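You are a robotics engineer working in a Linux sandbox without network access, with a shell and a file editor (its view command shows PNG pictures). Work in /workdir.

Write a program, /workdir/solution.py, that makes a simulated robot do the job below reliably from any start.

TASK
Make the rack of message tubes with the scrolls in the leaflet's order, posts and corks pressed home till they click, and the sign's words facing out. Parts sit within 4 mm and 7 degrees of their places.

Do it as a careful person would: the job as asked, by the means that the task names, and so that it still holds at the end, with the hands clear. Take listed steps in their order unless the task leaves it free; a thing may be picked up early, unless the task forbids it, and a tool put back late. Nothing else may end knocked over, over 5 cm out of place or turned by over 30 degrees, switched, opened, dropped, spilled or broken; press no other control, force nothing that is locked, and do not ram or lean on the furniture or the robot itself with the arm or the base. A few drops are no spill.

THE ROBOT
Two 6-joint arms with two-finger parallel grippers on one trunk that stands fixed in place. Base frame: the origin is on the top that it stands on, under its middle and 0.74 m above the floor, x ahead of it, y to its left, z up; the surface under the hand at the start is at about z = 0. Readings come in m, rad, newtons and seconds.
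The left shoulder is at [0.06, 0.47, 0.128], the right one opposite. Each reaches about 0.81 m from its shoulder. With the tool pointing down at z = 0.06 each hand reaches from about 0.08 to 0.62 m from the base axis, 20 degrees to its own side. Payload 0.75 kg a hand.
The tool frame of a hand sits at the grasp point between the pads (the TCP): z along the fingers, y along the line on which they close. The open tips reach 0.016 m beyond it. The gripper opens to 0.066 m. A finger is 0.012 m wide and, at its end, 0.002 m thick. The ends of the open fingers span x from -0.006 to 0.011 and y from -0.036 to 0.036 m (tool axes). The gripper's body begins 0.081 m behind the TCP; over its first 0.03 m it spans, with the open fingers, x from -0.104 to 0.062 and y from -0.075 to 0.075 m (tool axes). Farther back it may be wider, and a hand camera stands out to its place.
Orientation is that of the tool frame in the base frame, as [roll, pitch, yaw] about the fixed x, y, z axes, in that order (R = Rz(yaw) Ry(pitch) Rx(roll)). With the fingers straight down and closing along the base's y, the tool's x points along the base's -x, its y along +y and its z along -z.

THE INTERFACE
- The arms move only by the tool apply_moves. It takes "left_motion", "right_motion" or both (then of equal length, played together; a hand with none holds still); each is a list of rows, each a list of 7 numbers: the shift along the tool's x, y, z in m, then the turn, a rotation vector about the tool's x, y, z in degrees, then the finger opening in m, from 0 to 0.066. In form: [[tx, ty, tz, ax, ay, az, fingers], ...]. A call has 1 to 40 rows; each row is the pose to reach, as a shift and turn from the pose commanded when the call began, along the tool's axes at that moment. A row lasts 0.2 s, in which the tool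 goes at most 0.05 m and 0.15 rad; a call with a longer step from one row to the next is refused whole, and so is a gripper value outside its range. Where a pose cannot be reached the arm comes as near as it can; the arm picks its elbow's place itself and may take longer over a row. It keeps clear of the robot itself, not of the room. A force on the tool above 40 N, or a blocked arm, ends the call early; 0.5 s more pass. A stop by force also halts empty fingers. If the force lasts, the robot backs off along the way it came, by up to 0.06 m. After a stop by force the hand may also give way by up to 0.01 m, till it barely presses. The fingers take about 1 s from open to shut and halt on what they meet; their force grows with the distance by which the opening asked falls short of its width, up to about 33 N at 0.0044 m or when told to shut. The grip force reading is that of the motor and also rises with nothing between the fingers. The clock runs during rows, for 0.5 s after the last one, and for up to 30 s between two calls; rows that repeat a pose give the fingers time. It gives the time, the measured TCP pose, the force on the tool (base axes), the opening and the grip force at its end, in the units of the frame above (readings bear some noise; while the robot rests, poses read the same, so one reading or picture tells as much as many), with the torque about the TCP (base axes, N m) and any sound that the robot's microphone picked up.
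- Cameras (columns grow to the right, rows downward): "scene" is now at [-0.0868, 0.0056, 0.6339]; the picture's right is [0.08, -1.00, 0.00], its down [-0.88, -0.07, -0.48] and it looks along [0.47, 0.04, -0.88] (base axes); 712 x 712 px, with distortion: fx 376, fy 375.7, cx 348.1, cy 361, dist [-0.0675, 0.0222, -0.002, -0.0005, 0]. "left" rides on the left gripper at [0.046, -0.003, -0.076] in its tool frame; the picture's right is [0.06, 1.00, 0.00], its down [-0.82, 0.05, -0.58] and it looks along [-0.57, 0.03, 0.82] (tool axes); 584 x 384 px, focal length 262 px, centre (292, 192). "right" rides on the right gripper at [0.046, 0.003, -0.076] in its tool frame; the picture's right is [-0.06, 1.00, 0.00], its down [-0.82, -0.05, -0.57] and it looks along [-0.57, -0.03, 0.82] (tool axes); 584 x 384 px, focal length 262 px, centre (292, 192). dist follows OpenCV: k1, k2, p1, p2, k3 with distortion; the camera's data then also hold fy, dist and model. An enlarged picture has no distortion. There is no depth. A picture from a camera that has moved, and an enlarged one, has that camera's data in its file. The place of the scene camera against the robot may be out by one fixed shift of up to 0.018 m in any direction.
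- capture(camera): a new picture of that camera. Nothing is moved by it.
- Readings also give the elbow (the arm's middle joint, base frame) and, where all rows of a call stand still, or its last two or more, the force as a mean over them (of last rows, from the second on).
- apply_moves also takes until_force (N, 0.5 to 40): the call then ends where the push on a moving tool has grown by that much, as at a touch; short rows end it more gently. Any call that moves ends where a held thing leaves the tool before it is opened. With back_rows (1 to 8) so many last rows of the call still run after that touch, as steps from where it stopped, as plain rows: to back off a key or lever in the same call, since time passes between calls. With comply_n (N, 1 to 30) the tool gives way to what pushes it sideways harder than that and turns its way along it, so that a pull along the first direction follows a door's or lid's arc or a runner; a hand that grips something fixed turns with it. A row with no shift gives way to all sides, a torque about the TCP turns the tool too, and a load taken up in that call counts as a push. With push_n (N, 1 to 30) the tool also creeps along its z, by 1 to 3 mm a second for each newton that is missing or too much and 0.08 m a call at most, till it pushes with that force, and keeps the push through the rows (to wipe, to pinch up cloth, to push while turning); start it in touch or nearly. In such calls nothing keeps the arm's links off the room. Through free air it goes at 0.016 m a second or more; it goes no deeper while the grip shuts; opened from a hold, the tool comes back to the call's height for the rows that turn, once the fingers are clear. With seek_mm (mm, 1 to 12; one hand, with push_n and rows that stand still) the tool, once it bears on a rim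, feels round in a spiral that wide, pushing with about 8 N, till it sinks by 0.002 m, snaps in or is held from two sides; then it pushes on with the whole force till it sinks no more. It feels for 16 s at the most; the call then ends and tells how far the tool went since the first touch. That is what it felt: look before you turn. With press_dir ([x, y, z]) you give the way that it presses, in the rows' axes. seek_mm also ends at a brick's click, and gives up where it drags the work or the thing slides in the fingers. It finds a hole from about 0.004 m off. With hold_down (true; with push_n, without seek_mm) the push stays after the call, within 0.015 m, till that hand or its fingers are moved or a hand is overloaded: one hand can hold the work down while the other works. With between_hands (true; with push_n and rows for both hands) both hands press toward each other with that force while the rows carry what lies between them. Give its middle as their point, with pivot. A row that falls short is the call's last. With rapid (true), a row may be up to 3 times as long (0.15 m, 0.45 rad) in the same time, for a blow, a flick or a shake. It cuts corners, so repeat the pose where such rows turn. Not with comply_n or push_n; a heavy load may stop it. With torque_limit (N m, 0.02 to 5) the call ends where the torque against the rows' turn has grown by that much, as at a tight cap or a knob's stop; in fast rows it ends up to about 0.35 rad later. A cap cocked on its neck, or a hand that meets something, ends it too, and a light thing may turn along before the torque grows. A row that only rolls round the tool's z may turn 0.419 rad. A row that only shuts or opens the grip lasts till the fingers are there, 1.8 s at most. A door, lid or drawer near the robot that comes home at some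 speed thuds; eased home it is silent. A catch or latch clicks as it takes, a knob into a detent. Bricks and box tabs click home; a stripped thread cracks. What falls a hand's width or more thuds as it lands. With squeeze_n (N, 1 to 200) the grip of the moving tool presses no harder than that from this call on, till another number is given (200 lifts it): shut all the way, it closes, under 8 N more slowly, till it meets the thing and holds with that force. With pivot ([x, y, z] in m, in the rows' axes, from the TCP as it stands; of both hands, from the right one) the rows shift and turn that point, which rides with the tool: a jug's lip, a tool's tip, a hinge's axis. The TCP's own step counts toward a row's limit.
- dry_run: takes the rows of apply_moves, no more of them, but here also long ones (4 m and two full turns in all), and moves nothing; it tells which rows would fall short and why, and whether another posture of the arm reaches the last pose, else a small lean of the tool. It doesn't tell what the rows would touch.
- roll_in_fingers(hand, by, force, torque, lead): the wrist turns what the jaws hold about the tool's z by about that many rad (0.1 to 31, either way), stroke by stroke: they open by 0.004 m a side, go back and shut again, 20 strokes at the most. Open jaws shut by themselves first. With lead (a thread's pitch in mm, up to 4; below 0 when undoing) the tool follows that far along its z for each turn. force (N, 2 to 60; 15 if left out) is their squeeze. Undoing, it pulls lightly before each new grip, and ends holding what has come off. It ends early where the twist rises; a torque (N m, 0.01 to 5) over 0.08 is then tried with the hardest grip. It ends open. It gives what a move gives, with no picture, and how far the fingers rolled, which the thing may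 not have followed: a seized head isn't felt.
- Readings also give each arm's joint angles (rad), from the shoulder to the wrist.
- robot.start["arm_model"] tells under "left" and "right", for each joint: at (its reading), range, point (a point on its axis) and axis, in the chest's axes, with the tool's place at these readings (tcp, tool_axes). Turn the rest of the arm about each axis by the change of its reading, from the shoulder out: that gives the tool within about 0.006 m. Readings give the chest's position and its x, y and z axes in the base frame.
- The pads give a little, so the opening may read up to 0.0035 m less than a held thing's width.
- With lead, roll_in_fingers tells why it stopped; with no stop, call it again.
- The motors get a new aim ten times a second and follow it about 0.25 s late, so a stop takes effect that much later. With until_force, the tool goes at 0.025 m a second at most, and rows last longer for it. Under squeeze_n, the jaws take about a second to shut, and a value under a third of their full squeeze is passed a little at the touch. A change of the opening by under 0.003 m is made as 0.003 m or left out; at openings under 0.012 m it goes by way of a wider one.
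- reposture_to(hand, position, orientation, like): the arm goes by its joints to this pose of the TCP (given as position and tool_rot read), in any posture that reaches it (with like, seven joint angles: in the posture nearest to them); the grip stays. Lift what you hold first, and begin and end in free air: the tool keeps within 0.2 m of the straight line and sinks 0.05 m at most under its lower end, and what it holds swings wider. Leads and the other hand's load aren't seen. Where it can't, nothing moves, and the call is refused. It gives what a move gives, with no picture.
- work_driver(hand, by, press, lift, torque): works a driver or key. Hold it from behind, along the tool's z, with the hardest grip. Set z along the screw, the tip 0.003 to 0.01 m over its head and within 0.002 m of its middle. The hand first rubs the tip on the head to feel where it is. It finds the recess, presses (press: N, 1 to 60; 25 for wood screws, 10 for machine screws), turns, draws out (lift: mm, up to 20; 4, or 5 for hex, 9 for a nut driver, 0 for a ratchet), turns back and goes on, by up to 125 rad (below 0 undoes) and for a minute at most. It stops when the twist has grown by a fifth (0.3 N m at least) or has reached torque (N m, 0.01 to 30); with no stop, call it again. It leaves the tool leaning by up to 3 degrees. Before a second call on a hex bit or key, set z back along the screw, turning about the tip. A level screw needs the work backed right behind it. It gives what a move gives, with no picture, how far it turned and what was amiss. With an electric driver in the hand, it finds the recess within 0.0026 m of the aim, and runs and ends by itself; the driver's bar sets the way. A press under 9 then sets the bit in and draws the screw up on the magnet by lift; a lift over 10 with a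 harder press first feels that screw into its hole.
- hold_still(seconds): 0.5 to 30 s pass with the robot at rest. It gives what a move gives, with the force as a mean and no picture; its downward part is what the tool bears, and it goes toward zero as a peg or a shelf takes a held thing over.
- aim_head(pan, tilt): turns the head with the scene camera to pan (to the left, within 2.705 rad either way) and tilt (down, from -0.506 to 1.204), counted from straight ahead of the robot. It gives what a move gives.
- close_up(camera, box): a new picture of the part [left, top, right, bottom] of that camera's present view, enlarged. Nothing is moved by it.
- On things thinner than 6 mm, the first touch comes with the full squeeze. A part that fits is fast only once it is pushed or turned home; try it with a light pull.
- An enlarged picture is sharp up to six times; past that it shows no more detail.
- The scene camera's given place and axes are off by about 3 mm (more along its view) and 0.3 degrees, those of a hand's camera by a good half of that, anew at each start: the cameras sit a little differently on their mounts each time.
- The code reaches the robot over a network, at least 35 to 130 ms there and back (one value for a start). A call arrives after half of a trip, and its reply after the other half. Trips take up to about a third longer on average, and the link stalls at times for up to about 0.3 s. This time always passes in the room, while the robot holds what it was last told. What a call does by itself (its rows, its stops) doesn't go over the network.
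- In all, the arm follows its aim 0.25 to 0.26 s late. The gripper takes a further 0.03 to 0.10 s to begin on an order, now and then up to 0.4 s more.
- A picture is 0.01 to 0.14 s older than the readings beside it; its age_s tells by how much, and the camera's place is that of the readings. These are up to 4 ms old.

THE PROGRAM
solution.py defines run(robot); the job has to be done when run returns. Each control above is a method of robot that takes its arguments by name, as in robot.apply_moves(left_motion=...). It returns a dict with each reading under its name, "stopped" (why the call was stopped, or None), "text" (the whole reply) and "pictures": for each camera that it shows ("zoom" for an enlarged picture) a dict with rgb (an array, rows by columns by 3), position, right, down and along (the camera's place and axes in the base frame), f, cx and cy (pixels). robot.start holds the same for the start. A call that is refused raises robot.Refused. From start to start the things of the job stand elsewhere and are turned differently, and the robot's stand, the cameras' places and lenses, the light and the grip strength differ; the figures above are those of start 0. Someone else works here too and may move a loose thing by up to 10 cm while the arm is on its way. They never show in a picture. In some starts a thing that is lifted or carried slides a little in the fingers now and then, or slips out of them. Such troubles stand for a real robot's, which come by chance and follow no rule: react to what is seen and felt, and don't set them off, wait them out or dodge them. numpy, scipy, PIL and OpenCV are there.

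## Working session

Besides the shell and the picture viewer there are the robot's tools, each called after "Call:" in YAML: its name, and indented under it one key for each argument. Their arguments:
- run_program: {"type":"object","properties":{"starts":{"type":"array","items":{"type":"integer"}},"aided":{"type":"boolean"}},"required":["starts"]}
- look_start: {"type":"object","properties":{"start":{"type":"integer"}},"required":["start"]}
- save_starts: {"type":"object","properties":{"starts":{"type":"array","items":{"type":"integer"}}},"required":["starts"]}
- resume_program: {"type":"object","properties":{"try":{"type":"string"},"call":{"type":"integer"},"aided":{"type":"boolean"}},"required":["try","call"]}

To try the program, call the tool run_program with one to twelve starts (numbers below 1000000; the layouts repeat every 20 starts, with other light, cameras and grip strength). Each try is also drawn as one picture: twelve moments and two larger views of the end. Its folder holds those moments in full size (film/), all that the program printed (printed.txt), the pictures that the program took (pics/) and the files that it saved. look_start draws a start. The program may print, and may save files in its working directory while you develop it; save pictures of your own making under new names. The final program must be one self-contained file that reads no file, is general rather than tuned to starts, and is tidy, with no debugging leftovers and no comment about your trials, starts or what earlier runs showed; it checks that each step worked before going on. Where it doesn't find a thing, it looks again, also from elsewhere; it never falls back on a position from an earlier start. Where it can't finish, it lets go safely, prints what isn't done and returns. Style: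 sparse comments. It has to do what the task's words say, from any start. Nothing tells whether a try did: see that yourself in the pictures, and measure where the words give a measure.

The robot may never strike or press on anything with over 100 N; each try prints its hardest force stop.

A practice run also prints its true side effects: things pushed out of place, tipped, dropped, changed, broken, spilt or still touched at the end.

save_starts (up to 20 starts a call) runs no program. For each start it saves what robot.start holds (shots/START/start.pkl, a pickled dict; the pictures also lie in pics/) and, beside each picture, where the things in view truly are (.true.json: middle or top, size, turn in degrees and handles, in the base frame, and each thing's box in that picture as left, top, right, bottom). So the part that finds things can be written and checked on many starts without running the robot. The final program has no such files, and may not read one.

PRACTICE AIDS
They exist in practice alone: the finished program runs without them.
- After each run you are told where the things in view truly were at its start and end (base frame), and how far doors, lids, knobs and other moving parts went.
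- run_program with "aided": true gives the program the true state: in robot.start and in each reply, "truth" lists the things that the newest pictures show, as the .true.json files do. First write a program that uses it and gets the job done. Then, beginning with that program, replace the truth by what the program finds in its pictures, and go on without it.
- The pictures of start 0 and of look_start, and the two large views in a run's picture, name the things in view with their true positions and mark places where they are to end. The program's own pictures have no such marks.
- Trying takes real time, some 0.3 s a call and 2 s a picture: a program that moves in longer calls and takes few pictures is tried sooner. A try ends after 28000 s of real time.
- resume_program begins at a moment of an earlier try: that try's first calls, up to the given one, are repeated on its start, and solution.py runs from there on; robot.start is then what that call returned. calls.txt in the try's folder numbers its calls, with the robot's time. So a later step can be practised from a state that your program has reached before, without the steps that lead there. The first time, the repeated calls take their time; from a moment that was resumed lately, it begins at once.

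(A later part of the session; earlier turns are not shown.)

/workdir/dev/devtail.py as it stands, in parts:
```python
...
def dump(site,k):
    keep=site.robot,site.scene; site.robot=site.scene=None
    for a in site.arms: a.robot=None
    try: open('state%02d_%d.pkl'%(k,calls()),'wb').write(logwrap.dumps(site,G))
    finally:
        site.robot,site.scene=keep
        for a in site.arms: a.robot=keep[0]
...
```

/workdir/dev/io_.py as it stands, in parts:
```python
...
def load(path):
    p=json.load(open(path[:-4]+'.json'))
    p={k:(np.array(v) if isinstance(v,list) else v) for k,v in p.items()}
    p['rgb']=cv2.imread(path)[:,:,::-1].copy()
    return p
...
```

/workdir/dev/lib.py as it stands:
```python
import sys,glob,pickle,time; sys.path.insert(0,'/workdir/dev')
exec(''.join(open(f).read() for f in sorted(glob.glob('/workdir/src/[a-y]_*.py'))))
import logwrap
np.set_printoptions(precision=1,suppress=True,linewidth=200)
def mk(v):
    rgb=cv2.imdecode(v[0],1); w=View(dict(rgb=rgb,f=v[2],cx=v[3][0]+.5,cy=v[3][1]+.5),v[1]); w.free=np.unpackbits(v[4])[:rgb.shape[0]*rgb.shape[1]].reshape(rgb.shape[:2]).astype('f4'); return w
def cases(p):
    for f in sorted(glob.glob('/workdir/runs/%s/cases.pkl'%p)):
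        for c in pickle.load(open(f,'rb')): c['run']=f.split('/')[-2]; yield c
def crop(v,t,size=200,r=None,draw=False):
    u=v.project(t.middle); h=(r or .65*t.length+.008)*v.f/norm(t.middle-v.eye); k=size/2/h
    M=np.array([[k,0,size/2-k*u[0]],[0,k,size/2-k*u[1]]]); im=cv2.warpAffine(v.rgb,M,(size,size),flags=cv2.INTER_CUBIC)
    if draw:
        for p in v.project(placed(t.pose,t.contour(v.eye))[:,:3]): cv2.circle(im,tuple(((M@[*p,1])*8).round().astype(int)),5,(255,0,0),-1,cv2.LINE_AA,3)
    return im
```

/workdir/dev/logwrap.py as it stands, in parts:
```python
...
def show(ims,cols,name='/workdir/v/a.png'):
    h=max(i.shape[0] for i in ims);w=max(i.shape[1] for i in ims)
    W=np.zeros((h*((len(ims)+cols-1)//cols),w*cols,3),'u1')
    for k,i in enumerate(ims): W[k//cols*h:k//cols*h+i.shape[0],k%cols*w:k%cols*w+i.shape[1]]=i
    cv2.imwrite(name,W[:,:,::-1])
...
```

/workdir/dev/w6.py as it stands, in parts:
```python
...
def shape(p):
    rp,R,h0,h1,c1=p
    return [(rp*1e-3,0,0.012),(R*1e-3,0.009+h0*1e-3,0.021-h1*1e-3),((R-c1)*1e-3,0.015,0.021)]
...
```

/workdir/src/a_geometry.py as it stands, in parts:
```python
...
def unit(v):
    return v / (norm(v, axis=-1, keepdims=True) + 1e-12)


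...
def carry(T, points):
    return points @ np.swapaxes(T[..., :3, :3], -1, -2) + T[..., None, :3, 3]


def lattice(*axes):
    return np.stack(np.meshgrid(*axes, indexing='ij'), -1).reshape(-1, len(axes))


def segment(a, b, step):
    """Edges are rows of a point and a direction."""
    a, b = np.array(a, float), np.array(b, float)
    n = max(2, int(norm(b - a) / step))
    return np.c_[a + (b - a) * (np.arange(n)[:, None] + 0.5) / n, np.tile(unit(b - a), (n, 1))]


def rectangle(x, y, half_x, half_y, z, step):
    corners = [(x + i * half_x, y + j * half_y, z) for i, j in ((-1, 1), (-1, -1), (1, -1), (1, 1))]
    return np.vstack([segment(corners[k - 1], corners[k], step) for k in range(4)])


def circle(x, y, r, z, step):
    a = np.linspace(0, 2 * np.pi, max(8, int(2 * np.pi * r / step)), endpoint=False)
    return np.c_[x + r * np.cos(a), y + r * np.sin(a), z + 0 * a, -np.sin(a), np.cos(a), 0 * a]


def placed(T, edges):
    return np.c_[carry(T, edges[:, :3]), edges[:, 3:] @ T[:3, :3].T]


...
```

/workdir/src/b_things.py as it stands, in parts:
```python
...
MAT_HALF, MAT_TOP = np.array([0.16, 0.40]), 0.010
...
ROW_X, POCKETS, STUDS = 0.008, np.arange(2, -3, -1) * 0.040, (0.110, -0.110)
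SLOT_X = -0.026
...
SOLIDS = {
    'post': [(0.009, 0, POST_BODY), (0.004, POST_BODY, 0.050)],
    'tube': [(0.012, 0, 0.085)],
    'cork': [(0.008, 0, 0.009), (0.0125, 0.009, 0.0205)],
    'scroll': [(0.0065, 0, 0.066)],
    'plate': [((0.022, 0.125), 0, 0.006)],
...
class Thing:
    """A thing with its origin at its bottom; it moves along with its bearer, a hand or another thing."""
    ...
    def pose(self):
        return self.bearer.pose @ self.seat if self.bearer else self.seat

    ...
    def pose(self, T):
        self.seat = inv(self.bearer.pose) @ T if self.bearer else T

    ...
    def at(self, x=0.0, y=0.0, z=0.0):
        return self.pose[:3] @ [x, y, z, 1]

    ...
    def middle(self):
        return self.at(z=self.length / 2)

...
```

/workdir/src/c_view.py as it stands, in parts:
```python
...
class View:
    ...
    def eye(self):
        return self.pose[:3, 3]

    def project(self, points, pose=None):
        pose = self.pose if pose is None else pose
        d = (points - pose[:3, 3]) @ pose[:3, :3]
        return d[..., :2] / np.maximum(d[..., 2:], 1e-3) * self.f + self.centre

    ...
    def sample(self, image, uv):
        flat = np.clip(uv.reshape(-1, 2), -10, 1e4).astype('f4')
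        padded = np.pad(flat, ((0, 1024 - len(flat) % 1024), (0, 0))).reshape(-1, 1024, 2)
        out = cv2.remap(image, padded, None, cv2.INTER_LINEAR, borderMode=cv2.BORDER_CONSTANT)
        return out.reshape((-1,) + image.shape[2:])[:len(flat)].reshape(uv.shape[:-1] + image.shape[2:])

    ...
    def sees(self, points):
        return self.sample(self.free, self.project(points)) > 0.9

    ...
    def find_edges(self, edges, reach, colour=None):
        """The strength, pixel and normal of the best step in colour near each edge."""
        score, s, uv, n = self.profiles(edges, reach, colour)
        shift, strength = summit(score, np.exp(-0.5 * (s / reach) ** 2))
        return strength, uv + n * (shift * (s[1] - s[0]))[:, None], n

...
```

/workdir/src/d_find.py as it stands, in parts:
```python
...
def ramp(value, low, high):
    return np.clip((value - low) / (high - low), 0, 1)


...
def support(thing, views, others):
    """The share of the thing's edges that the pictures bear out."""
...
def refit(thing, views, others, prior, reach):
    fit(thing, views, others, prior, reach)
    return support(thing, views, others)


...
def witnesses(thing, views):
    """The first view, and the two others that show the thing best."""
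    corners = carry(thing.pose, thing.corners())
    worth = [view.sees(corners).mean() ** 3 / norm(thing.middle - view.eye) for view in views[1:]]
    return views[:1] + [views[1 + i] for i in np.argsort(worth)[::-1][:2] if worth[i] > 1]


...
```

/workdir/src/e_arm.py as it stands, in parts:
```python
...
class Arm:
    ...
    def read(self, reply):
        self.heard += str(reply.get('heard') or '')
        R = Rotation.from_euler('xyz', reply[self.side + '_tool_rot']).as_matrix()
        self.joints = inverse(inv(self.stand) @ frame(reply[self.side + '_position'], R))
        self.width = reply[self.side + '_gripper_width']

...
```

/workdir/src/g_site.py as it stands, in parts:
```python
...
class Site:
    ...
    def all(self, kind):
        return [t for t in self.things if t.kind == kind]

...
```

```bash
cd /workdir; cat > dev/w9.py <<'E'
exec(open('/workdir/dev/lib.py').read())
def ends(tube,view):
    out=[]; axis=tube.pose[:3,2]; T=np.dstack([view.warmth,view.green])
    for z,way in ((tube.length,-1),(0,1)):
        c=tube.at(z=z); sight=unit(c-view.eye); facing=abs(sight@axis); side=unit(np.cross(sight,axis)); up=np.cross(axis,side)
        disc=c+np.array([a*side+b*up for a,b in lattice([-.005,-.002,.002,.005],[-.004,0,.004])])
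        d=(0.012*facing+0.003)/np.sqrt(1-facing**2)
        body=c+np.array([a*side+way*(d+b)*axis for a,b in lattice([-.005,-.002,.002,.005],[0,.003,.006])])
        back=c+np.array([a*side+way*b*axis for a,b in lattice([-.016,.016],np.linspace(0,d+.006,5))])
        P=[view.sample(T,view.project(p)) for p in (disc,body,back)]
        ok=all(view.sees(p).mean()>.9 for p in (disc,body)) and view.sees(back).mean()>.45
        E,B=P[0].mean(0),P[1].mean(0); Gs=P[2][view.sees(back)] if ok else P[2]; G=np.median(Gs,0)
        px=0.0096*facing*view.f/norm(c-view.eye)
        out.append((ok and d<.05,(E-B)@(G-B)/((G-B)@(G-B)),norm(G-B),norm(Gs.std(0)),px,sight@axis*way))
    return out
rows=[]
for c in cases('019*'):
    if c['kind']!='tube' or c['type']=='fit' and c['reach']>.01: continue
    ts=[Thing('tube',p) for _,p,_ in c['found']] if c['type']=='find' else [Thing('tube',c['after'])]
    if c['type']=='find' and c['call']>100: continue
    vs=[mk(v) for v in c['views']]
    for t in ts:
        if abs(t.pose[2,2])>.5: lab=np.sign(t.pose[2,2]); ly=0
        else: lab=np.sign(t.pose[:2,2]@(np.sign(t.middle[:2])*(abs(t.middle[:2])>MAT_HALF))); ly=1
        if c['run']=='019_start5' and c['call']>272 and (c['call']<446 or abs(t.middle[1]-.08)<.02): lab=-1
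        if c['run']=='019_start8' and c['call']>150: continue
        if c['type']=='fit' and not c['held'] and abs(t.middle[0]-.023)<.01 and t.middle[2]>.06: continue
        for v in vs:
            for k,e in enumerate(ends(t,v)):
                if e[0] and e[4]>3 and lab: rows.append((lab*(1-2*k),ly,c['type']=='fit' and c['held'],v.rgb.shape[1]!=584,*e[1:],int(c['run'][9:]),c['call']))
R=np.array(rows,float); pickle.dump(R,open('/workdir/dev/mouth.pkl','wb'))
np.set_printoptions(precision=2)
for ly in (0,1):
  for held in (0,1):
    for sc in (0,1):
      for toward in (1,-1):
        for lab in (1,-1):
            m=(R[:,0]==lab)&(R[:,1]==ly)&(R[:,2]==held)&(R[:,3]==sc)&(R[:,8]*toward>0)&(R[:,6]<.4*R[:,5])
            if m.any(): print('lying%d held%d scene%d toward%d open%d'%(ly,held,sc,toward,lab),m.sum(),np.percentile(R[m,4],[0,10,50,90,100]))
E
python3 dev/w9.py
```

```text
lying0 held0 scene0 toward1 open1 32 [-0.    0.11  0.25  0.36  0.52]
lying0 held0 scene0 toward-1 open-1 37 [-0.11 -0.04  0.02  0.1   0.16]
lying0 held0 scene1 toward1 open1 13 [0.02 0.12 0.24 0.41 0.43]
lying0 held0 scene1 toward-1 open-1 17 [-0.08 -0.04 -0.01  0.03  0.06]
lying0 held1 scene0 toward1 open1 7 [-0.92 -0.79 -0.34 -0.07  0.16]
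lying1 held0 scene0 toward1 open-1 14 [-0.09 -0.04  0.28  0.45  0.49]
lying1 held0 scene0 toward-1 open1 16 [0.06 0.1  0.29 0.34 0.43]
lying1 held0 scene1 toward1 open-1 6 [-0.03 -0.01  0.09  0.22  0.25]
lying1 held0 scene1 toward-1 open1 6 [0.19 0.23 0.29 0.39 0.43]
lying1 held1 scene0 toward-1 open1 1 [0.04 0.04 0.04 0.04 0.04]
lying1 held1 scene1 toward1 open1 2 [0.05 0.05 0.06 0.06 0.06]/workdir/dev/w9.py:14: RuntimeWarning: invalid value encountered in scalar divide
  out.append((ok and d<.05,(E-B)@(G-B)/((G-B)@(G-B)),norm(G-B),norm(Gs.std(0)),px,sight@axis*way))
```

```bash
cd /workdir; cat > dev/w10.py <<'E'
exec(open('/workdir/dev/w9.py').read().split('rows=[]')[0])
ims=[]
for c in cases('019*'):
    if c['kind']!='tube' or c['type']=='fit' and c['reach']>.01: continue
    ts=[Thing('tube',p) for _,p,_ in c['found']] if c['type']=='find' else [Thing('tube',c['after'])]
    if c['type']=='find' and c['call']>60 and c['run'][-1]!='8': continue
    ts=[t for t in ts if abs(t.pose[2,2])<.5]
    if not ts: continue
    vs=[mk(v) for v in c['views']]
    for t in ts:
        for v in (witnesses(t,vs) if c['type']=='find' else vs):
            im=crop(v,t,230)
            u=v.project(t.middle); k=115/((.65*t.length+.008)*v.f/norm(t.middle-v.eye))
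            for z,e in zip((t.length,0),ends(t,v)):
                p=(v.project(t.at(z=z))-u)*k+115
                cv2.putText(im,'%s%.2f'%('AT'[int(e[5]>0)],e[1]) if e[0] and e[4]>3 else '-',(int(np.clip(p[0]-25,0,170)),int(np.clip(p[1]+(38 if p[1]>115 else -28),12,225))),0,.5,(255,255,0))
            cv2.putText(im,c['run'][9:]+':%d'%c['call'],(0,12),0,.4,(255,0,0)); ims.append(im)
print(len(ims)); logwrap.show(ims[:35],7)
E
python3 dev/w10.py 2>&1 | tail -1
```

```text
37
```

View /workdir/v/a.png

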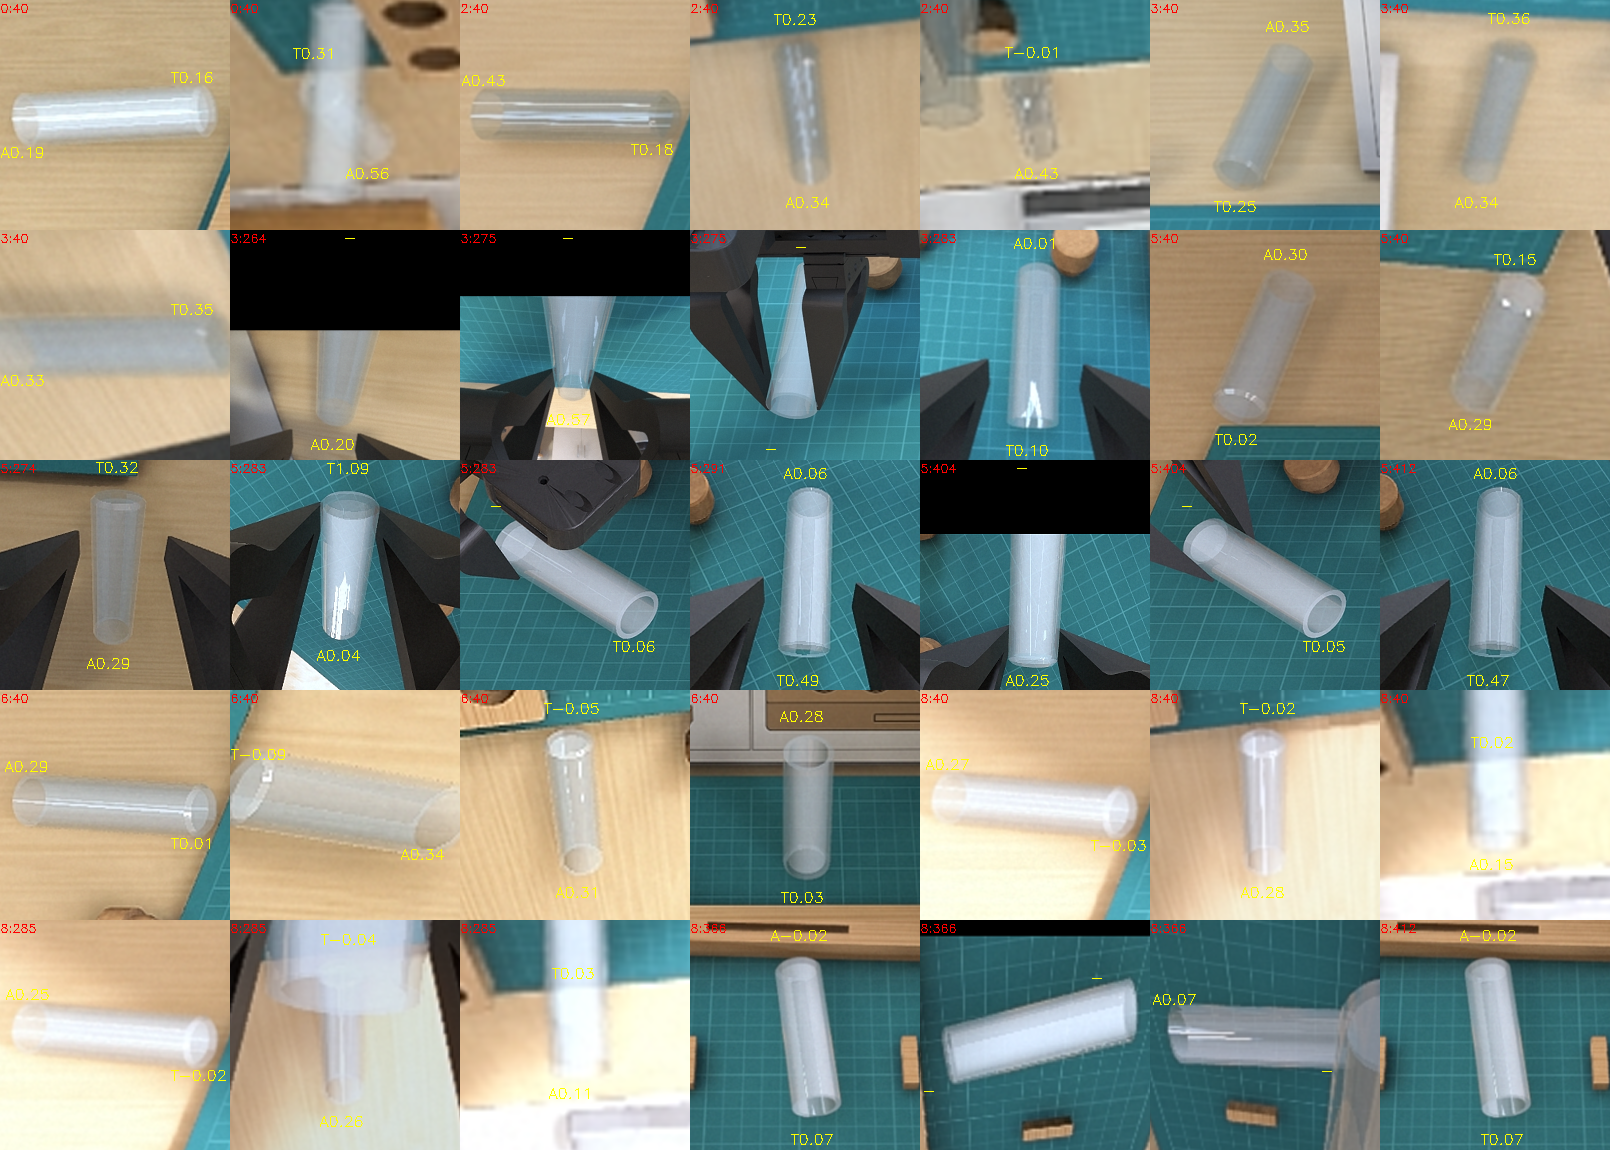

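```bash
cd /workdir; cat >> src/d_find.py <<'E'
def mouth_evidence(tube, view):
    """Above zero where the tube's top seems the open end: seen from inside, a mouth lets more of the ground through."""
    far_top = (tube.middle - view.eye) @ tube.pose[:3, 2] > 0
    end, inward = tube.at(z=tube.length * far_top), tube.pose[:3, 2] * (-1 if far_top else 1)
    sight = unit(end - view.eye)
    facing, side = abs(sight @ inward), unit(np.cross(sight, inward))
    beside = (tube.radius * facing + 0.003) / np.sqrt(1.001 - facing ** 2)
    across = np.linspace(-0.006, 0.006, 5)
    patches = [end + lattice(across, [-0.004, 0, 0.004]) @ [side, np.cross(inward, side)],
               end + lattice(across, beside + np.array([0, 0.003, 0.006])) @ [side, inward],
               end + lattice([-0.016, 0.016], np.linspace(0, beside + 0.006, 5)) @ [side, inward]]
    if beside > 0.04 or 0.01 * facing * view.f < 3 * norm(end - view.eye) or not view.sees(np.vstack(patches)).all():
        return 0.0
    mouth, body, ground = (view.sample(view.image, view.project(p)) @ (3 * np.eye(3) - 2 / 3) for p in patches)
    contrast = np.median(ground, 0) - np.median(body, 0)
    if norm(ground.std(0)) > 0.5 * norm(contrast):
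        return 0.0
    through = (np.median(mouth, 0) - np.median(body, 0)) @ contrast / (contrast @ contrast)
    return np.clip((through - 0.13) / 0.12, -1, 1) * (1 if far_top else -1)


E
cat > dev/w11.py <<'E'
exec(open('/workdir/dev/lib.py').read().replace("exec(''.join(open(f).read()","exec(''.join(open(f).read().replace('np.clip((through - 0.13) / 0.12, -1, 1) * (1 if far_top else -1)','(through,far_top)')"))
rows=[]
for c in cases('019*'):
    if c['kind']!='tube' or c['type']=='fit' and (c['reach']>.01 or c['held']): continue
    ts=[Thing('tube',p) for _,p,_ in c['found']] if c['type']=='find' else [Thing('tube',c['after'])]
    if c['type']=='find' and c['call']>60 and c['run'][-1]!='8': continue
    vs=[mk(v) for v in c['views']]
    for t in ts:
        if c['type']=='fit' and abs(t.middle[0]-.023)<.01 and t.middle[2]>.06: continue
        for v in vs:
            e=mouth_evidence(t,v)
            if e: rows.append((abs(t.pose[2,2])<.5,c['run'][9:]+':%d'%c['call'],(t.middle*1e3).round(),round(e[0],2),e[1],v.rgb.shape[1]!=584))
print(np.percentile([100*r[3] for r in rows if not r[0]],[0,2,10,50,90,98,100]),len(rows))
for r in rows:
    if r[0]: print(*r[1:],end=' | ')
E
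python3 dev/w11.py
```

```text
[-23.  -14.1  -2.    9.   16.8  19.   20. ] 87
0:40 [142. 460.  12.] 0.27 True True | 0:40 [142. 460.  12.] 0.26 True False | 2:40 [ 12. 451.  14.] 0.46 True True | 2:40 [ 12. 451.  14.] 0.38 True False | 3:40 [222. 288.  12.] 0.39 True True | 3:40 [222. 288.  12.] 0.37 True False | 3:40 [222. 288.  12.] 0.35 True False | 3:40 [222. 288.  12.] 0.36 True False | 3:264 [224. 287.  11.] 0.2 True False | 3:283 [-46. 199.  22.] 0.04 False False | 5:40 [210. 391.  14.] 0.33 True True | 5:40 [210. 391.  14.] 0.3 True False | 5:274 [212. 391.  15.] 0.3 False False | 5:291 [-48. 313.  22.] 0.14 False False | 5:412 [-49. 309.  22.] 0.15 False False | 6:40 [ 47. 451.  12.] 0.35 False True | 6:40 [ 47. 451.  12.] 0.34 False False | 6:40 [ 47. 451.  12.] 0.31 False False | 8:40 [ 16. 451.  13.] 0.32 False True | 8:40 [ 16. 451.  13.] 0.19 False False | 8:285 [ 15. 451.  15.] 0.32 True True | 8:366 [-82.  -3.  21.] 0.04 False True | 8:366 [-82.  -3.  21.] 0.15 True False | 8:412 [-82.  -4.  22.] 0.06 False True | 8:412 [-82.  -4.  22.] 0.16 True False | 
```

```bash
cd /workdir; cat > dev/w11.py <<'E'
exec(open('/workdir/dev/lib.py').read())
def patches(tube,view,top):
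    end, inward = tube.at(z=tube.length * top), tube.pose[:3, 2] * (-1 if top else 1)
    sight = unit(end - view.eye)
    facing, side = abs(sight @ inward), unit(np.cross(sight, inward))
    beside = (tube.radius * facing + 0.003) / np.sqrt(1.001 - facing ** 2)
    across = np.linspace(-0.006, 0.006, 5)
    P = [end + lattice(across, [-0.004, 0, 0.004]) @ [side, np.cross(inward, side)],
               end + lattice(across, beside + np.array([0, 0.003, 0.006])) @ [side, inward],
               end + lattice([-0.016, 0.016], np.linspace(0, beside + 0.006, 5)) @ [side, inward]]
    if beside > 0.04 or 0.01 * facing * view.f < 3 * norm(end - view.eye) or not view.sees(np.vstack(P)).all(): return None
    return [view.sample(view.image, view.project(p)) for p in P], sight@inward>0
rows=[]
for c in cases('019*'):
    if c['kind']!='tube' or c['type']=='fit' and (c['reach']>.01): continue
    ts=[Thing('tube',p) for _,p,_ in c['found']] if c['type']=='find' else [Thing('tube',c['after'])]
    if c['type']=='find' and c['call']>60 and c['run'][-1]!='8': continue
    vs=[mk(v) for v in c['views']]
    for t in ts:
        if c['type']=='fit' and abs(t.middle[0]-.023)<.02 and t.middle[2]>.06: continue
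        ly=abs(t.pose[2,2])<.5
        lab=np.sign(t.pose[:2,2]@(np.sign(t.middle[:2])*(abs(t.middle[:2])>MAT_HALF))) if ly else 1
        if c['run'][-1]=='5' and c['call']>272: lab=-1
        if c['run'][-1]=='3' and ly and c['call']>200: lab=1
        if c['run'][-1]=='8' and ly and c['call']>300 and abs(t.middle[1])<.1: lab=np.sign(-t.pose[0,2])
        for v in vs:
            for top in (0,1):
                e=patches(t,v,top)
                if e and lab: rows.append((lab*(2*top-1),ly,e[1],e[0],c['run'][9:]+':%d'%c['call']))
pickle.dump(rows,open('/workdir/dev/mouth.pkl','wb'))
E
python3 dev/w11.py; cat > dev/w12.py <<'E'
import pickle,numpy as np
from numpy.linalg import norm
np.set_printoptions(precision=2,suppress=True,linewidth=200)
rows=pickle.load(open('/workdir/dev/mouth.pkl','rb'))
for gam,t2 in ((1,.3),(1,.45),(2.2,.25),(2.2,.4)):
    out={}
    for lab,ly,toward,(E,B,G),n in rows:
        lg=np.log(G+8); 
        if (lg[:,0]-lg[:,2]).std()>.12 or max(E.max(),B.max(),G.max())>250 and 0: continue
        sat=max(np.median(E,0).max(),np.median(B,0).max(),np.median(G,0).max())>245
        if sat: continue
        E,B,G=(np.median((a/255)**gam,0) for a in (E,B,G))
        t,s=np.linalg.lstsq(np.c_[G,B-t2*G],E,rcond=None)[0]
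        out.setdefault(('wood' if G[0]>G[2] else 'teal','T' if toward else 'A','ly' if ly else 'st',int(lab)),[]).append(t/t2)
    print(gam,t2)
    for k in sorted(out): print('  ',*k,len(out[k]),np.percentile(out[k],[0,10,50,90,100]))
E
python3 dev/w12.py
```

```text
1 0.3
   teal A ly -1 4 [0.61 0.62 0.8  3.35 4.37]
   teal A ly 1 5 [0.65 0.84 1.14 1.43 1.44]
   teal A st -1 44 [0.68 0.83 1.01 1.31 1.63]
   teal T ly -1 3 [-2.49 -1.53  2.31  2.33  2.33]
   teal T ly 1 5 [1.22 1.23 1.29 1.34 1.37]
   teal T st 1 13 [0.89 1.1  1.38 1.72 2.94]
   wood A ly 1 17 [1.47 1.54 1.77 1.99 2.11]
   wood T ly -1 14 [0.68 0.76 1.2  1.64 1.73]
   wood T st 1 26 [0.74 1.53 1.76 2.05 2.16]
1 0.45
   teal A ly -1 4 [0.74 0.74 0.86 2.5  3.15]
   teal A ly 1 5 [0.76 0.88 1.05 1.23 1.24]
   teal A st -1 44 [0.8  0.87 0.98 1.16 1.39]
   teal T ly -1 3 [-0.83 -0.33  1.68  1.68  1.68]
   teal T ly 1 5 [1.08 1.09 1.12 1.13 1.14]
   teal T st 1 13 [0.88 1.01 1.19 1.4  2.06]
   wood A ly 1 17 [1.26 1.29 1.41 1.54 1.6 ]
   wood T ly -1 14 [0.82 0.86 1.04 1.3  1.35]
   wood T st 1 26 [0.81 1.29 1.41 1.56 1.63]
2.2 0.25
   teal A ly -1 4 [-0.54 -0.49  0.27 25.68 36.3 ]
   teal A ly 1 5 [-0.35  0.43  1.62  2.65  2.67]
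   teal A st -1 44 [0.38 0.59 1.06 1.68 4.11]
   teal T ly -1 3 [-3.56 -2.11  3.69  3.8   3.82]
   teal T ly 1 5 [1.69 1.79 1.99 2.24 2.33]
   teal T st 1 13 [0.78 1.55 1.78 3.27 3.82]
   wood A ly 1 17 [1.7  1.74 2.1  2.33 2.54]
   wood T ly -1 14 [0.51 0.69 1.08 1.8  1.87]
   wood T st 1 26 [0.39 1.9  2.18 2.48 2.61]
2.2 0.4
   teal A ly -1 4 [ 0.02  0.05  0.52 16.33 22.92]
   teal A ly 1 5 [0.14 0.6  1.3  1.94 1.95]
   teal A st -1 44 [0.62 0.72 0.99 1.34 2.91]
   teal T ly -1 3 [-1.29 -0.55  2.39  2.46  2.48]
   teal T ly 1 5 [1.3  1.36 1.48 1.6  1.64]
   teal T st 1 13 [0.76 1.24 1.38 2.3  2.51]
   wood A ly 1 17 [1.38 1.38 1.56 1.7  1.83]
   wood T ly -1 14 [0.73 0.82 0.97 1.32 1.38]
   wood T st 1 26 [0.56 1.48 1.59 1.76 1.85]
```

```bash
cd /workdir; sed -n '/STEP 5/,/STEP 6/p' runs/019_start8/notes.txt | cut -c1-130 | sed 's/ snap//' | awk '/peck|sink/{n++; if(n>7)next} !/peck|sink/{n=0} {print}' | head -75; python3 - <<'E'
import pickle
L=pickle.load(open('/workdir/runs/019_start8/log.pkl','rb'))
for i,l in enumerate(L):
    if l[2].get('truth') and 160<i<335 and l[0]=='close_up': print(i,[(t['name'][-5:],t['centre'],t['tilt']) for t in l[2]['truth'] if ('plate' in t['name'] or 'tube' in t['name'] and t['centre'][2]>.07)])
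E
```

```text
[175] STEP 5 tube -0.04
[175] PLAN tube cost 0.718 left from [127.7 326.8  52.7] up 1.0 pitch 22 goal cpu 0.3
[179]   fit tube r7 [-3.5 -0.   1.4 -1.2  2.3  0. ] 0.501 
[182]   sink 1 [ 0.1 -0.4  0.3 -3.9  0.5  0.8] push 0.9
[183]   grip 0 24.6
[188]   fit tube r4 [  1.4  -0.5  -0.7 -22.4 -18.   -0. ] 0.473 
[188]   fit tube r12 [  0.3  -0.7   2.  -47.9 -32.8  -0.2] 0.494 
[188]   fit base r5 [-0.3  0.4 -0.  -0.  -1.5 -0.3] 0.652 
[189]   peck [-0.5 -0.4 -1.5 -1.6  2.4 -1.1] push -2.4
[190]   sink 1 [-0.3 -0.1  0.2  0.1  1.2 -0.7] push -0.8
[192]   peck [ 0.3  0.   0.7 -2.2 -1.  -1.1] push 1.1
[193]   sink 1 [ 0.9 -1.3  1.8 -8.7 -3.7 -1.9] push 3.2
[194]   peck [  1.9  -2.3   4.1 -14.5 -10.1  -0.3] push -0.0
[196]   sink 2 [  1.1  -2.1   5.4 -18.  -12.1   0.4] push 6.0
[197]   peck [ 0.9 -0.9  4.3 -7.8 -6.1  2.4] push 3.7
[208]   fit tube r4 [ -0.5  -1.    0.2 -11.3   6.8   0. ] 0.322 
[208]   fit tube r12 [ -2.6   6.    2.2 112.5  49.1  -1.3] 0.4 
[208]   fit base r5 [-3.3  4.4 -0.  -0.1  0.  -7.7] 0.361 
[209]   peck [ 0.5  1.  -5.9  3.8  2.9 -2.7] push -11.0
[209]   sink 0 [ 0.5  1.  -2.9  3.8  2.9 -2.7] push -11.0
[211]   peck [ 1.3 -0.2  3.2 -3.9 -4.8  3.2] push 2.2
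[212]   sink 1 [ 1.4  0.   3.4 -3.2 -5.6 -1.5] push 4.7
[213]   peck [ 1.  -0.4  1.4 -5.1 -6.5 -2.6] push 2.1
[214]   sink 1 [-0.3  0.1  3.3 -5.1 -6.5 -1.9] push 4.2
[215]   peck [ 0.1  0.1  1.2 -1.7  0.9  4.2] push 0.9
[224]   fit tube r4 [-0.9  1.  -0.1 15.  11.7  0. ] 0.328 
[224]   fit tube r12 [ -1.1   2.6  -0.3 107.2  57.6  -0.4] 0.483 
[224]   fit base r5 [-2.5  4.6  0.1  0.7  0.6 -8.3] 0.524 
[225]   peck [  2.1  -1.7   7.2 -15.4  -8.2  -0.3] push 4.2
[225]   sink 0 [  2.1  -1.7  10.2 -15.4  -8.2  -0.3] push 4.2
[226]   peck [  0.9  -4.2   7.4 -20.8  -7.3  -1.2] push 3.7
[226]   sink 0 [ -1.1  -2.5  10.4 -20.8  -7.3  -1. ] push 3.7
[227]   peck [  0.4  -3.2   7.  -15.8  -6.2  -0.1] push 3.6
[227]   sink 0 [ -0.5  -3.   10.  -15.8  -6.2   0.4] push 3.6
[228]   peck [  1.8  -5.6   6.7 -24.7  -9.9   0.4] push 2.3
[235]   fit tube r4 [-0.4  0.4 -0.6  5.9  5.3  0. ] 0.322 
[235]   fit tube r12 [-2.4  2.8  0.9 58.6 52.2  0.2] 0.336 
[235]   fit base r5 [ 0.2  0.2  0.1  0.2  0.8 -0.4] 0.544 
[236]   peck [ 1.3 -1.6  5.  -9.8 -6.8 -3.5] push 2.6
[237]   sink 1 [  1.8  -2.8   7.3 -16.2  -7.7  -2.6] push 5.5
[238]   peck [  1.4  -3.5   3.5 -17.1  -6.3  -3.3] push 1.4
[239]   sink 1 [ -0.1  -1.5   5.7 -18.9  -3.5   0.7] push 4.4
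[240]   peck [ 0.9 -1.   2.7 -8.  -2.6  0.5] push 1.6
[241]   sink 1 [ 0.1 -0.8  5.2 -9.3 -2.4  1.9] push 3.8
[242]   peck [-0.2 -1.5  1.2 -8.9 -2.4 -1.8] push 1.6
[247] SETBACK the tube didn't go into its pocket
[247] RECOVER
[285] SURVEY t[121 124  52]:0.96 t[ 15 451  15]:0.78 t[ -1 285  52]:0.71 c[139 231  20]:1.33 c[139 -60  20]:1.33 c[138 380  20]:1.
[285] PLAN tube cost 0.904 left from [-130.5  438.   265.6] up 0.8 pitch 35 goal cpu 0.1
[290]   fit tube r4 [ 1.1 -1.1  1.6 -7.9 -3.3  0. ] 0.31 
[290]   fit tube r12 [ 1.4 -1.1  0.1 51.6  5.  -0. ] 0.33 
[290]   fit base r5 [0.  0.  0.2 0.6 0.7 0.3] 0.532 
[291]   peck [ 0.2 -1.   1.5  2.9 -2.9 -1.7] push -1.2
[293]   sink 2 [ 0.8 -2.8  2.8 -8.6 -2.8 -1.2] push 3.6
[294]   peck [ 0.7 -2.  -1.  -7.4 -2.3 -3.9] push -1.2
[299]   sink 5 [-0.5 -0.2  0.9 -5.2  1.9 -2.7] push 3.7
[301]   peck [ -0.4  -4.5   7.3 -21.5  -2.7   4.2] push 4.4
[301]   sink 0 [ -0.4  -4.5   9.3 -21.5  -2.7   4.2] push 4.4
[302]   peck [  0.3  -3.    4.1 -10.2  -6.9  -3.5] push 1.9
[311]   grip 34 33.5
[312] STEP 6 tube 0
167 [('plate', [0.385, 0.017, 0.069], 0), (' tube', [0.384, -0.065, 0.128], 1)]
188 [('plate', [0.385, 0.017, 0.069], 0), (' tube', [0.386, -0.026, 0.127], 0)]
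208 [('plate', [0.382, 0.029, 0.079], 0), (' tube', [0.382, -0.018, 0.13], 14)]
224 [('plate', [0.388, 0.029, 0.078], 19), (' tube', [0.38, -0.018, 0.129], 13)]
235 [('plate', [0.388, 0.026, 0.074], 12), (' tube', [0.375, -0.009, 0.132], 24)]
252 [('plate', [0.387, 0.025, 0.074], 6), (' tube', [0.227, 0.452, 0.274], 68)]
253 [('plate', [0.387, 0.025, 0.074], 6), (' tube', [0.227, 0.452, 0.274], 68)]
254 [('plate', [0.387, 0.025, 0.074], 6), (' tube', [0.227, 0.452, 0.274], 68)]
290 [('plate', [0.387, 0.025, 0.074], 6), (' tube', [0.374, -0.006, 0.136], 35)]
324 [('plate', [0.402, 0.023, 0.05], 20), (' tube', [0.379, 0.024, 0.131], 1)]
333 [('plate', [0.402, 0.022, 0.05], 18), (' tube', [0.246, 0.453, 0.264], 19)]
334 [('plate', [0.402, 0.022, 0.05], 18), (' tube', [0.246, 0.453, 0.264], 19)]
```

```bash
cd /workdir; cat > dev/w13.py <<'E'
exec(open('/workdir/dev/lib.py').read())
ims=[]
for a in sys.argv[1:]:
  run,ns=a.split(':')
  for c in cases(run.replace('/','_start')):
    if c['type']=='fit' and str(c['call']) in ns.split(',') and c['kind']=='tube' and c['reach']<.01:
        t=Thing('tube',c['after'])
        for v in map(mk,c['views']): ims+=[crop(v,t,330,.06),crop(v,t,330,.06,True)]
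logwrap.show(ims,6)
E
python3 dev/w13.py 019/8:179,188,158,167
```

```text
(no output)
```

View /workdir/v/a.png

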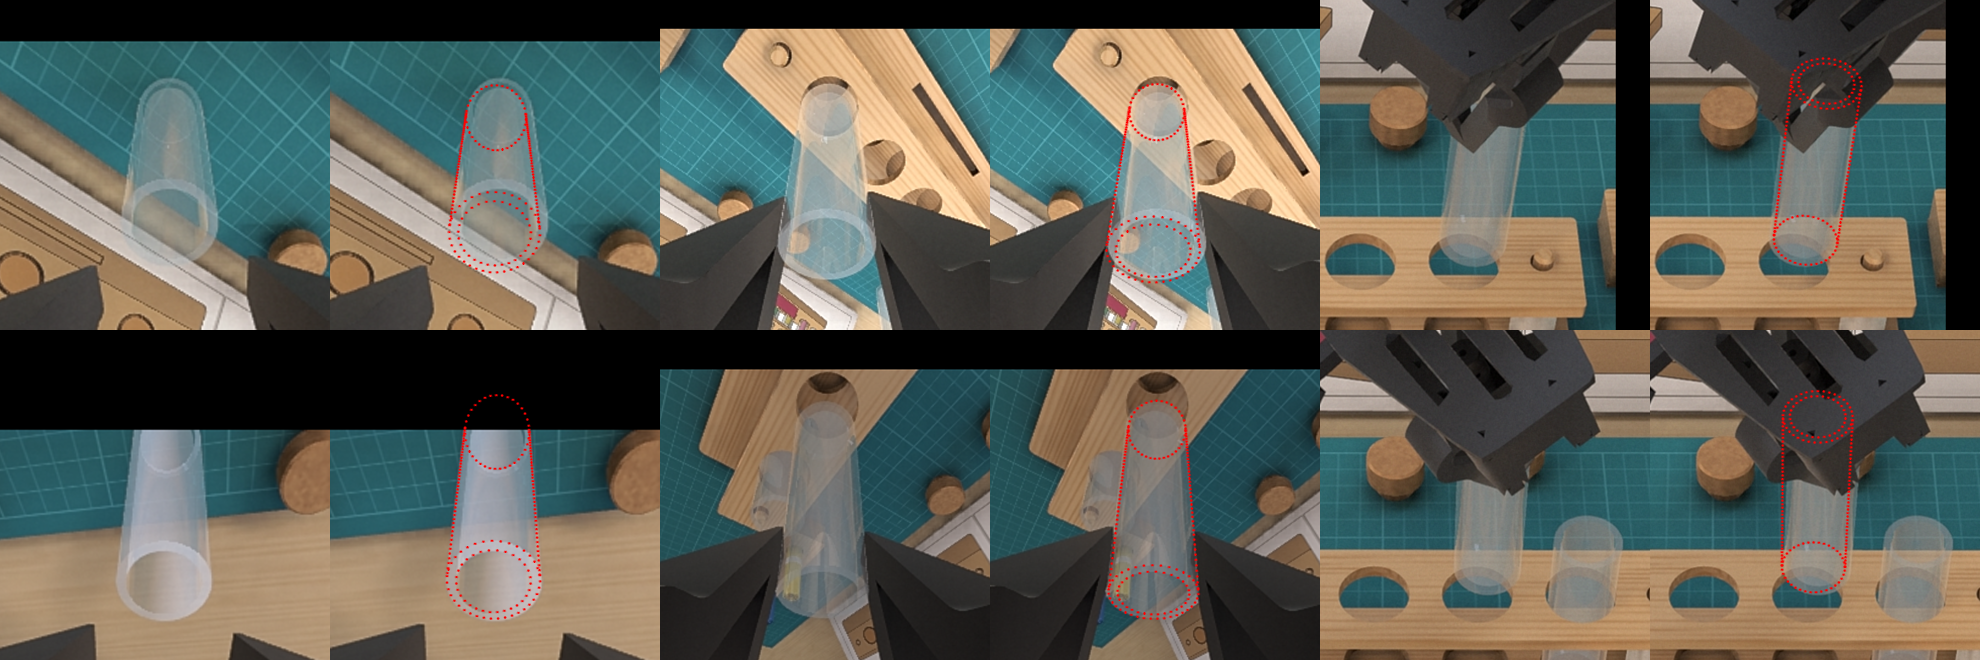

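```bash
cd /workdir; cat > dev/w14.py <<'E'
exec(open('/workdir/dev/lib.py').read())
np.set_printoptions(precision=2)
cs=[(c,[mk(v) for v in c['views']]) for c in cases('019*') if c['type']=='fit' and c['kind']=='tube' and c['reach']==.007]
print(len(cs))
def groups(p,e):
    R,r,c,cz,fl=np.array(p)*1e-3; L=.085; g={}
    def sides(r,a,b):
        sp=np.arccos(min(1,r/norm(e[:2]))); return np.vstack([segment((*q,a),(*q,b),.002) for q in (r*np.array([np.cos(t),np.sin(t)]) for t in np.arctan2(e[1],e[0])+np.array([-sp,sp]))])
    return dict(topR=circle(0,0,R,L,.002),topr=circle(0,0,r,L,.002),sideR=sides(R,cz,L),sider=sides(r,fl,L),botR=circle(0,0,R,cz,.002),botc=circle(0,0,R-c,0,.002),floor=circle(0,0,r,fl,.002))
class T(Thing):
    def contour(s,eye,step=0):
        g=groups(s.p,carry(inv(s.pose),eye[None])[0]); return np.vstack([g[k] for k in s.use])
def ev(p,use,verbose=False):
    out=[];per=[]
    for c,vs in cs:
        t=T('tube',c['before'].copy()); t.p=p; t.use=use; out.append(refit(t,vs,[],c['prior'],0.005))
        if verbose:
            row=[]
            for k in ('topR','topr','sideR','sider','botR','botc','floor'): t.use=[k]; row.append(support(t,vs,[]))
            per.append(row)
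    if verbose: print('topR topr sideR sider botR botc floor',np.median(per,0))
    return np.mean(out)
use=['topR','topr','sideR','sider','botR','floor']
print(ev([12,9.6,0,0,3],['topR','topr','sideR','botR']))
p=np.array([13,10,2,2,3.]); best=ev(p,use); print(best)
for step in (0.5,0.25):
    for k in (0,1,3,4,3,4):
        for s in (1,-1):
            q=p.copy(); q[k]+=s*step*(1+(k>1)); r=ev(q,use)
            if r>best: p,best=q,r; break
    print(p,best)
ev(p,use,True)
E
time python3 dev/w14.py
```

```text
22
0.5318239936161019
0.6012577931093732
[12.5 10.   2.   2.   4. ] 0.6054073620877106
[12.75 10.    2.    2.5   4.  ] 0.6284461870385367
topR topr sideR sider botR botc floor [0.72 0.58 0.93 0.53 0.34 0.33 0.3 ]
real	0m8.863s
user	0m16.479s
sys	0m0.237s
```

```bash
cd /workdir; export OMP_NUM_THREADS=1 OPENBLAS_NUM_THREADS=1; cat > dev/w15.py <<'E'
exec(open('/workdir/dev/w14.py').read().split("use=['topR'")[0])
P=[]
for c,vs in cs:
    t=T('tube',c['before'].copy()); t.p=[12.75,9.9,2,2,3]; t.use=['topR','topr','sideR']; refit(t,vs,[],c['prior'],0.005); P.append(t)
def scan(name,items,f,vals):
    out=[np.mean([f(t,vs,x) for t,vs in items]) for x in vals]; print(name,' '.join('%.2f:%.2f'%a for a in zip(vals,out)))
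def sup(t,vs,edges):
    tot=[]
    for v in vs:
        E=placed(t.pose,edges); E=E[v.sees(E[:,:3])]
        if len(E)<4: continue
        s,q,n=v.find_edges(E,1.5); tot+=list(ramp(s,.03,.15)*np.exp(-.5*(((v.project(E[:,:3])-q)*n).sum(1)/.6)**2))
    return np.mean(tot) if tot else 0
it=[(t,vs) for t,(c,vs) in zip(P,cs)]
def grp(k,i):
    def f(t,vs,x):
        p=list(t.p); p[i]=x; return sup(t,vs,groups(p,carry(inv(t.pose),vs[0].eye[None])[0])[k])
    return f
scan('sideR',it,grp('sideR',0),np.arange(12.25,13.3,.25)); scan('topr',it,grp('topr',1),np.arange(9.25,10.8,.25)); scan('sider',it,grp('sider',1),np.arange(9.25,10.8,.25))
scan('botR z',it,grp('botR',3),np.arange(0,6.)); scan('botc',it,grp('botc',2),np.arange(0,5.)); scan('floor z',it,grp('floor',4),np.arange(0,7.))
B=[(c,[mk(v) for v in c['views']]) for c in cases('019_start[34]') if c['type']=='fit' and c['kind']=='base' and c['call']<200]
bare=[(Thing('base',c['after']),vs) for c,vs in B if not any(k=='plate' and .06<p[2,3]<.07 for k,p,_ in c['others'])]
full=[(Thing('base',c['after']),vs) for c,vs in B if any(k=='plate' and .06<p[2,3]<.07 for k,p,_ in c['others'])]
print(len(bare),len(full))
scan('pocket',bare,lambda t,vs,r:sup(t,vs,np.vstack([circle(ROW_X,y,r*1e-3,.016,.002) for y in POCKETS])),np.arange(12.75,14.3,.25))
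scan('plate hole',full,lambda t,vs,r:sup(t,vs,np.vstack([circle(ROW_X,y,r*1e-3,.062,.002) for y in POCKETS])),np.arange(12.75,14.3,.25))
scan('pin hole',full,lambda t,vs,r:sup(t,vs,np.vstack([circle(ROW_X,y,r*1e-3,.062,.002) for y in STUDS])),np.arange(3.5,6.3,.25))
scan('slot',bare,lambda t,vs,r:sup(t,vs,rectangle(SLOT_X,0,r*1e-3,.0403,.016,.002)),np.arange(2.25,3.8,.25))
scan('slot len',bare,lambda t,vs,r:sup(t,vs,np.vstack([segment((SLOT_X-.002,k*r*1e-3,.016),(SLOT_X+.002,k*r*1e-3,.016),.001) for k in(1,-1)])),np.arange(39.5,42.3,.5))
for kind in('post','scroll'):
    it=[(Thing(kind,c['after']),[mk(v) for v in c['views']]) for c in cases('019_start[34]') if c['type']=='fit' and c['kind']==kind and c['reach']<.01]
    def f(t,vs,r):
        out=[]
        for v in vs:
            e=carry(inv(t.pose),v.eye[None])[0]; sp=np.arccos(r*1e-3/norm(e[:2]))
            out.append(sup(t,[v],np.vstack([segment((*q,0.004),(*q,.036),.002) for q in (r*1e-3*np.array([np.cos(a),np.sin(a)]) for a in np.arctan2(e[1],e[0])+np.array([-sp,sp]))])))
        return np.mean(out)
    scan(kind,it,f,SOLIDS[kind][0][0]*1e3+np.arange(-.5,.6,.25))
E
python3 dev/w15.py
```

```text
22
sideR 12.25:0.25 12.50:0.60 12.75:0.87 13.00:0.65 13.25:0.27
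topr 9.25:0.12 9.50:0.21 9.75:0.40 10.00:0.54 10.25:0.42 10.50:0.25 10.75:0.16
sider 9.25:0.16 9.50:0.22 9.75:0.32 10.00:0.44 10.25:0.43 10.50:0.27 10.75:0.16
botR z 0.00:0.21 1.00:0.27 2.00:0.28 3.00:0.28 4.00:0.24 5.00:0.23
botc 0.00:0.21 1.00:0.16 2.00:0.24 3.00:0.12 4.00:0.12
floor z 0.00:0.12 1.00:0.16 2.00:0.24 3.00:0.25 4.00:0.25 5.00:0.25 6.00:0.25
6 4
pocket 12.75:0.11 13.00:0.24 13.25:0.48 13.50:0.54 13.75:0.32 14.00:0.13 14.25:0.05
plate hole 12.75:0.20 13.00:0.27 13.25:0.33 13.50:0.33 13.75:0.32 14.00:0.29 14.25:0.22
pin hole 3.50:0.18 3.75:0.23 4.00:0.24 4.25:0.24 4.50:0.27 4.75:0.29 5.00:0.31 5.25:0.29 5.50:0.24 5.75:0.21 6.00:0.16 6.25:0.12
slot 2.25:0.26 2.50:0.49 2.75:0.65 3.00:0.50 3.25:0.24 3.50:0.11 3.75:0.09
slot len 39.50:0.02 40.00:0.20 40.50:0.74 41.00:0.18 41.50:0.07 42.00:0.02
post 8.50:0.16 8.75:0.42 9.00:0.65 9.25:0.50 9.50:0.20
scroll 6.00:0.29 6.25:0.49 6.50:0.61 6.75:0.44 7.00:0.27
```

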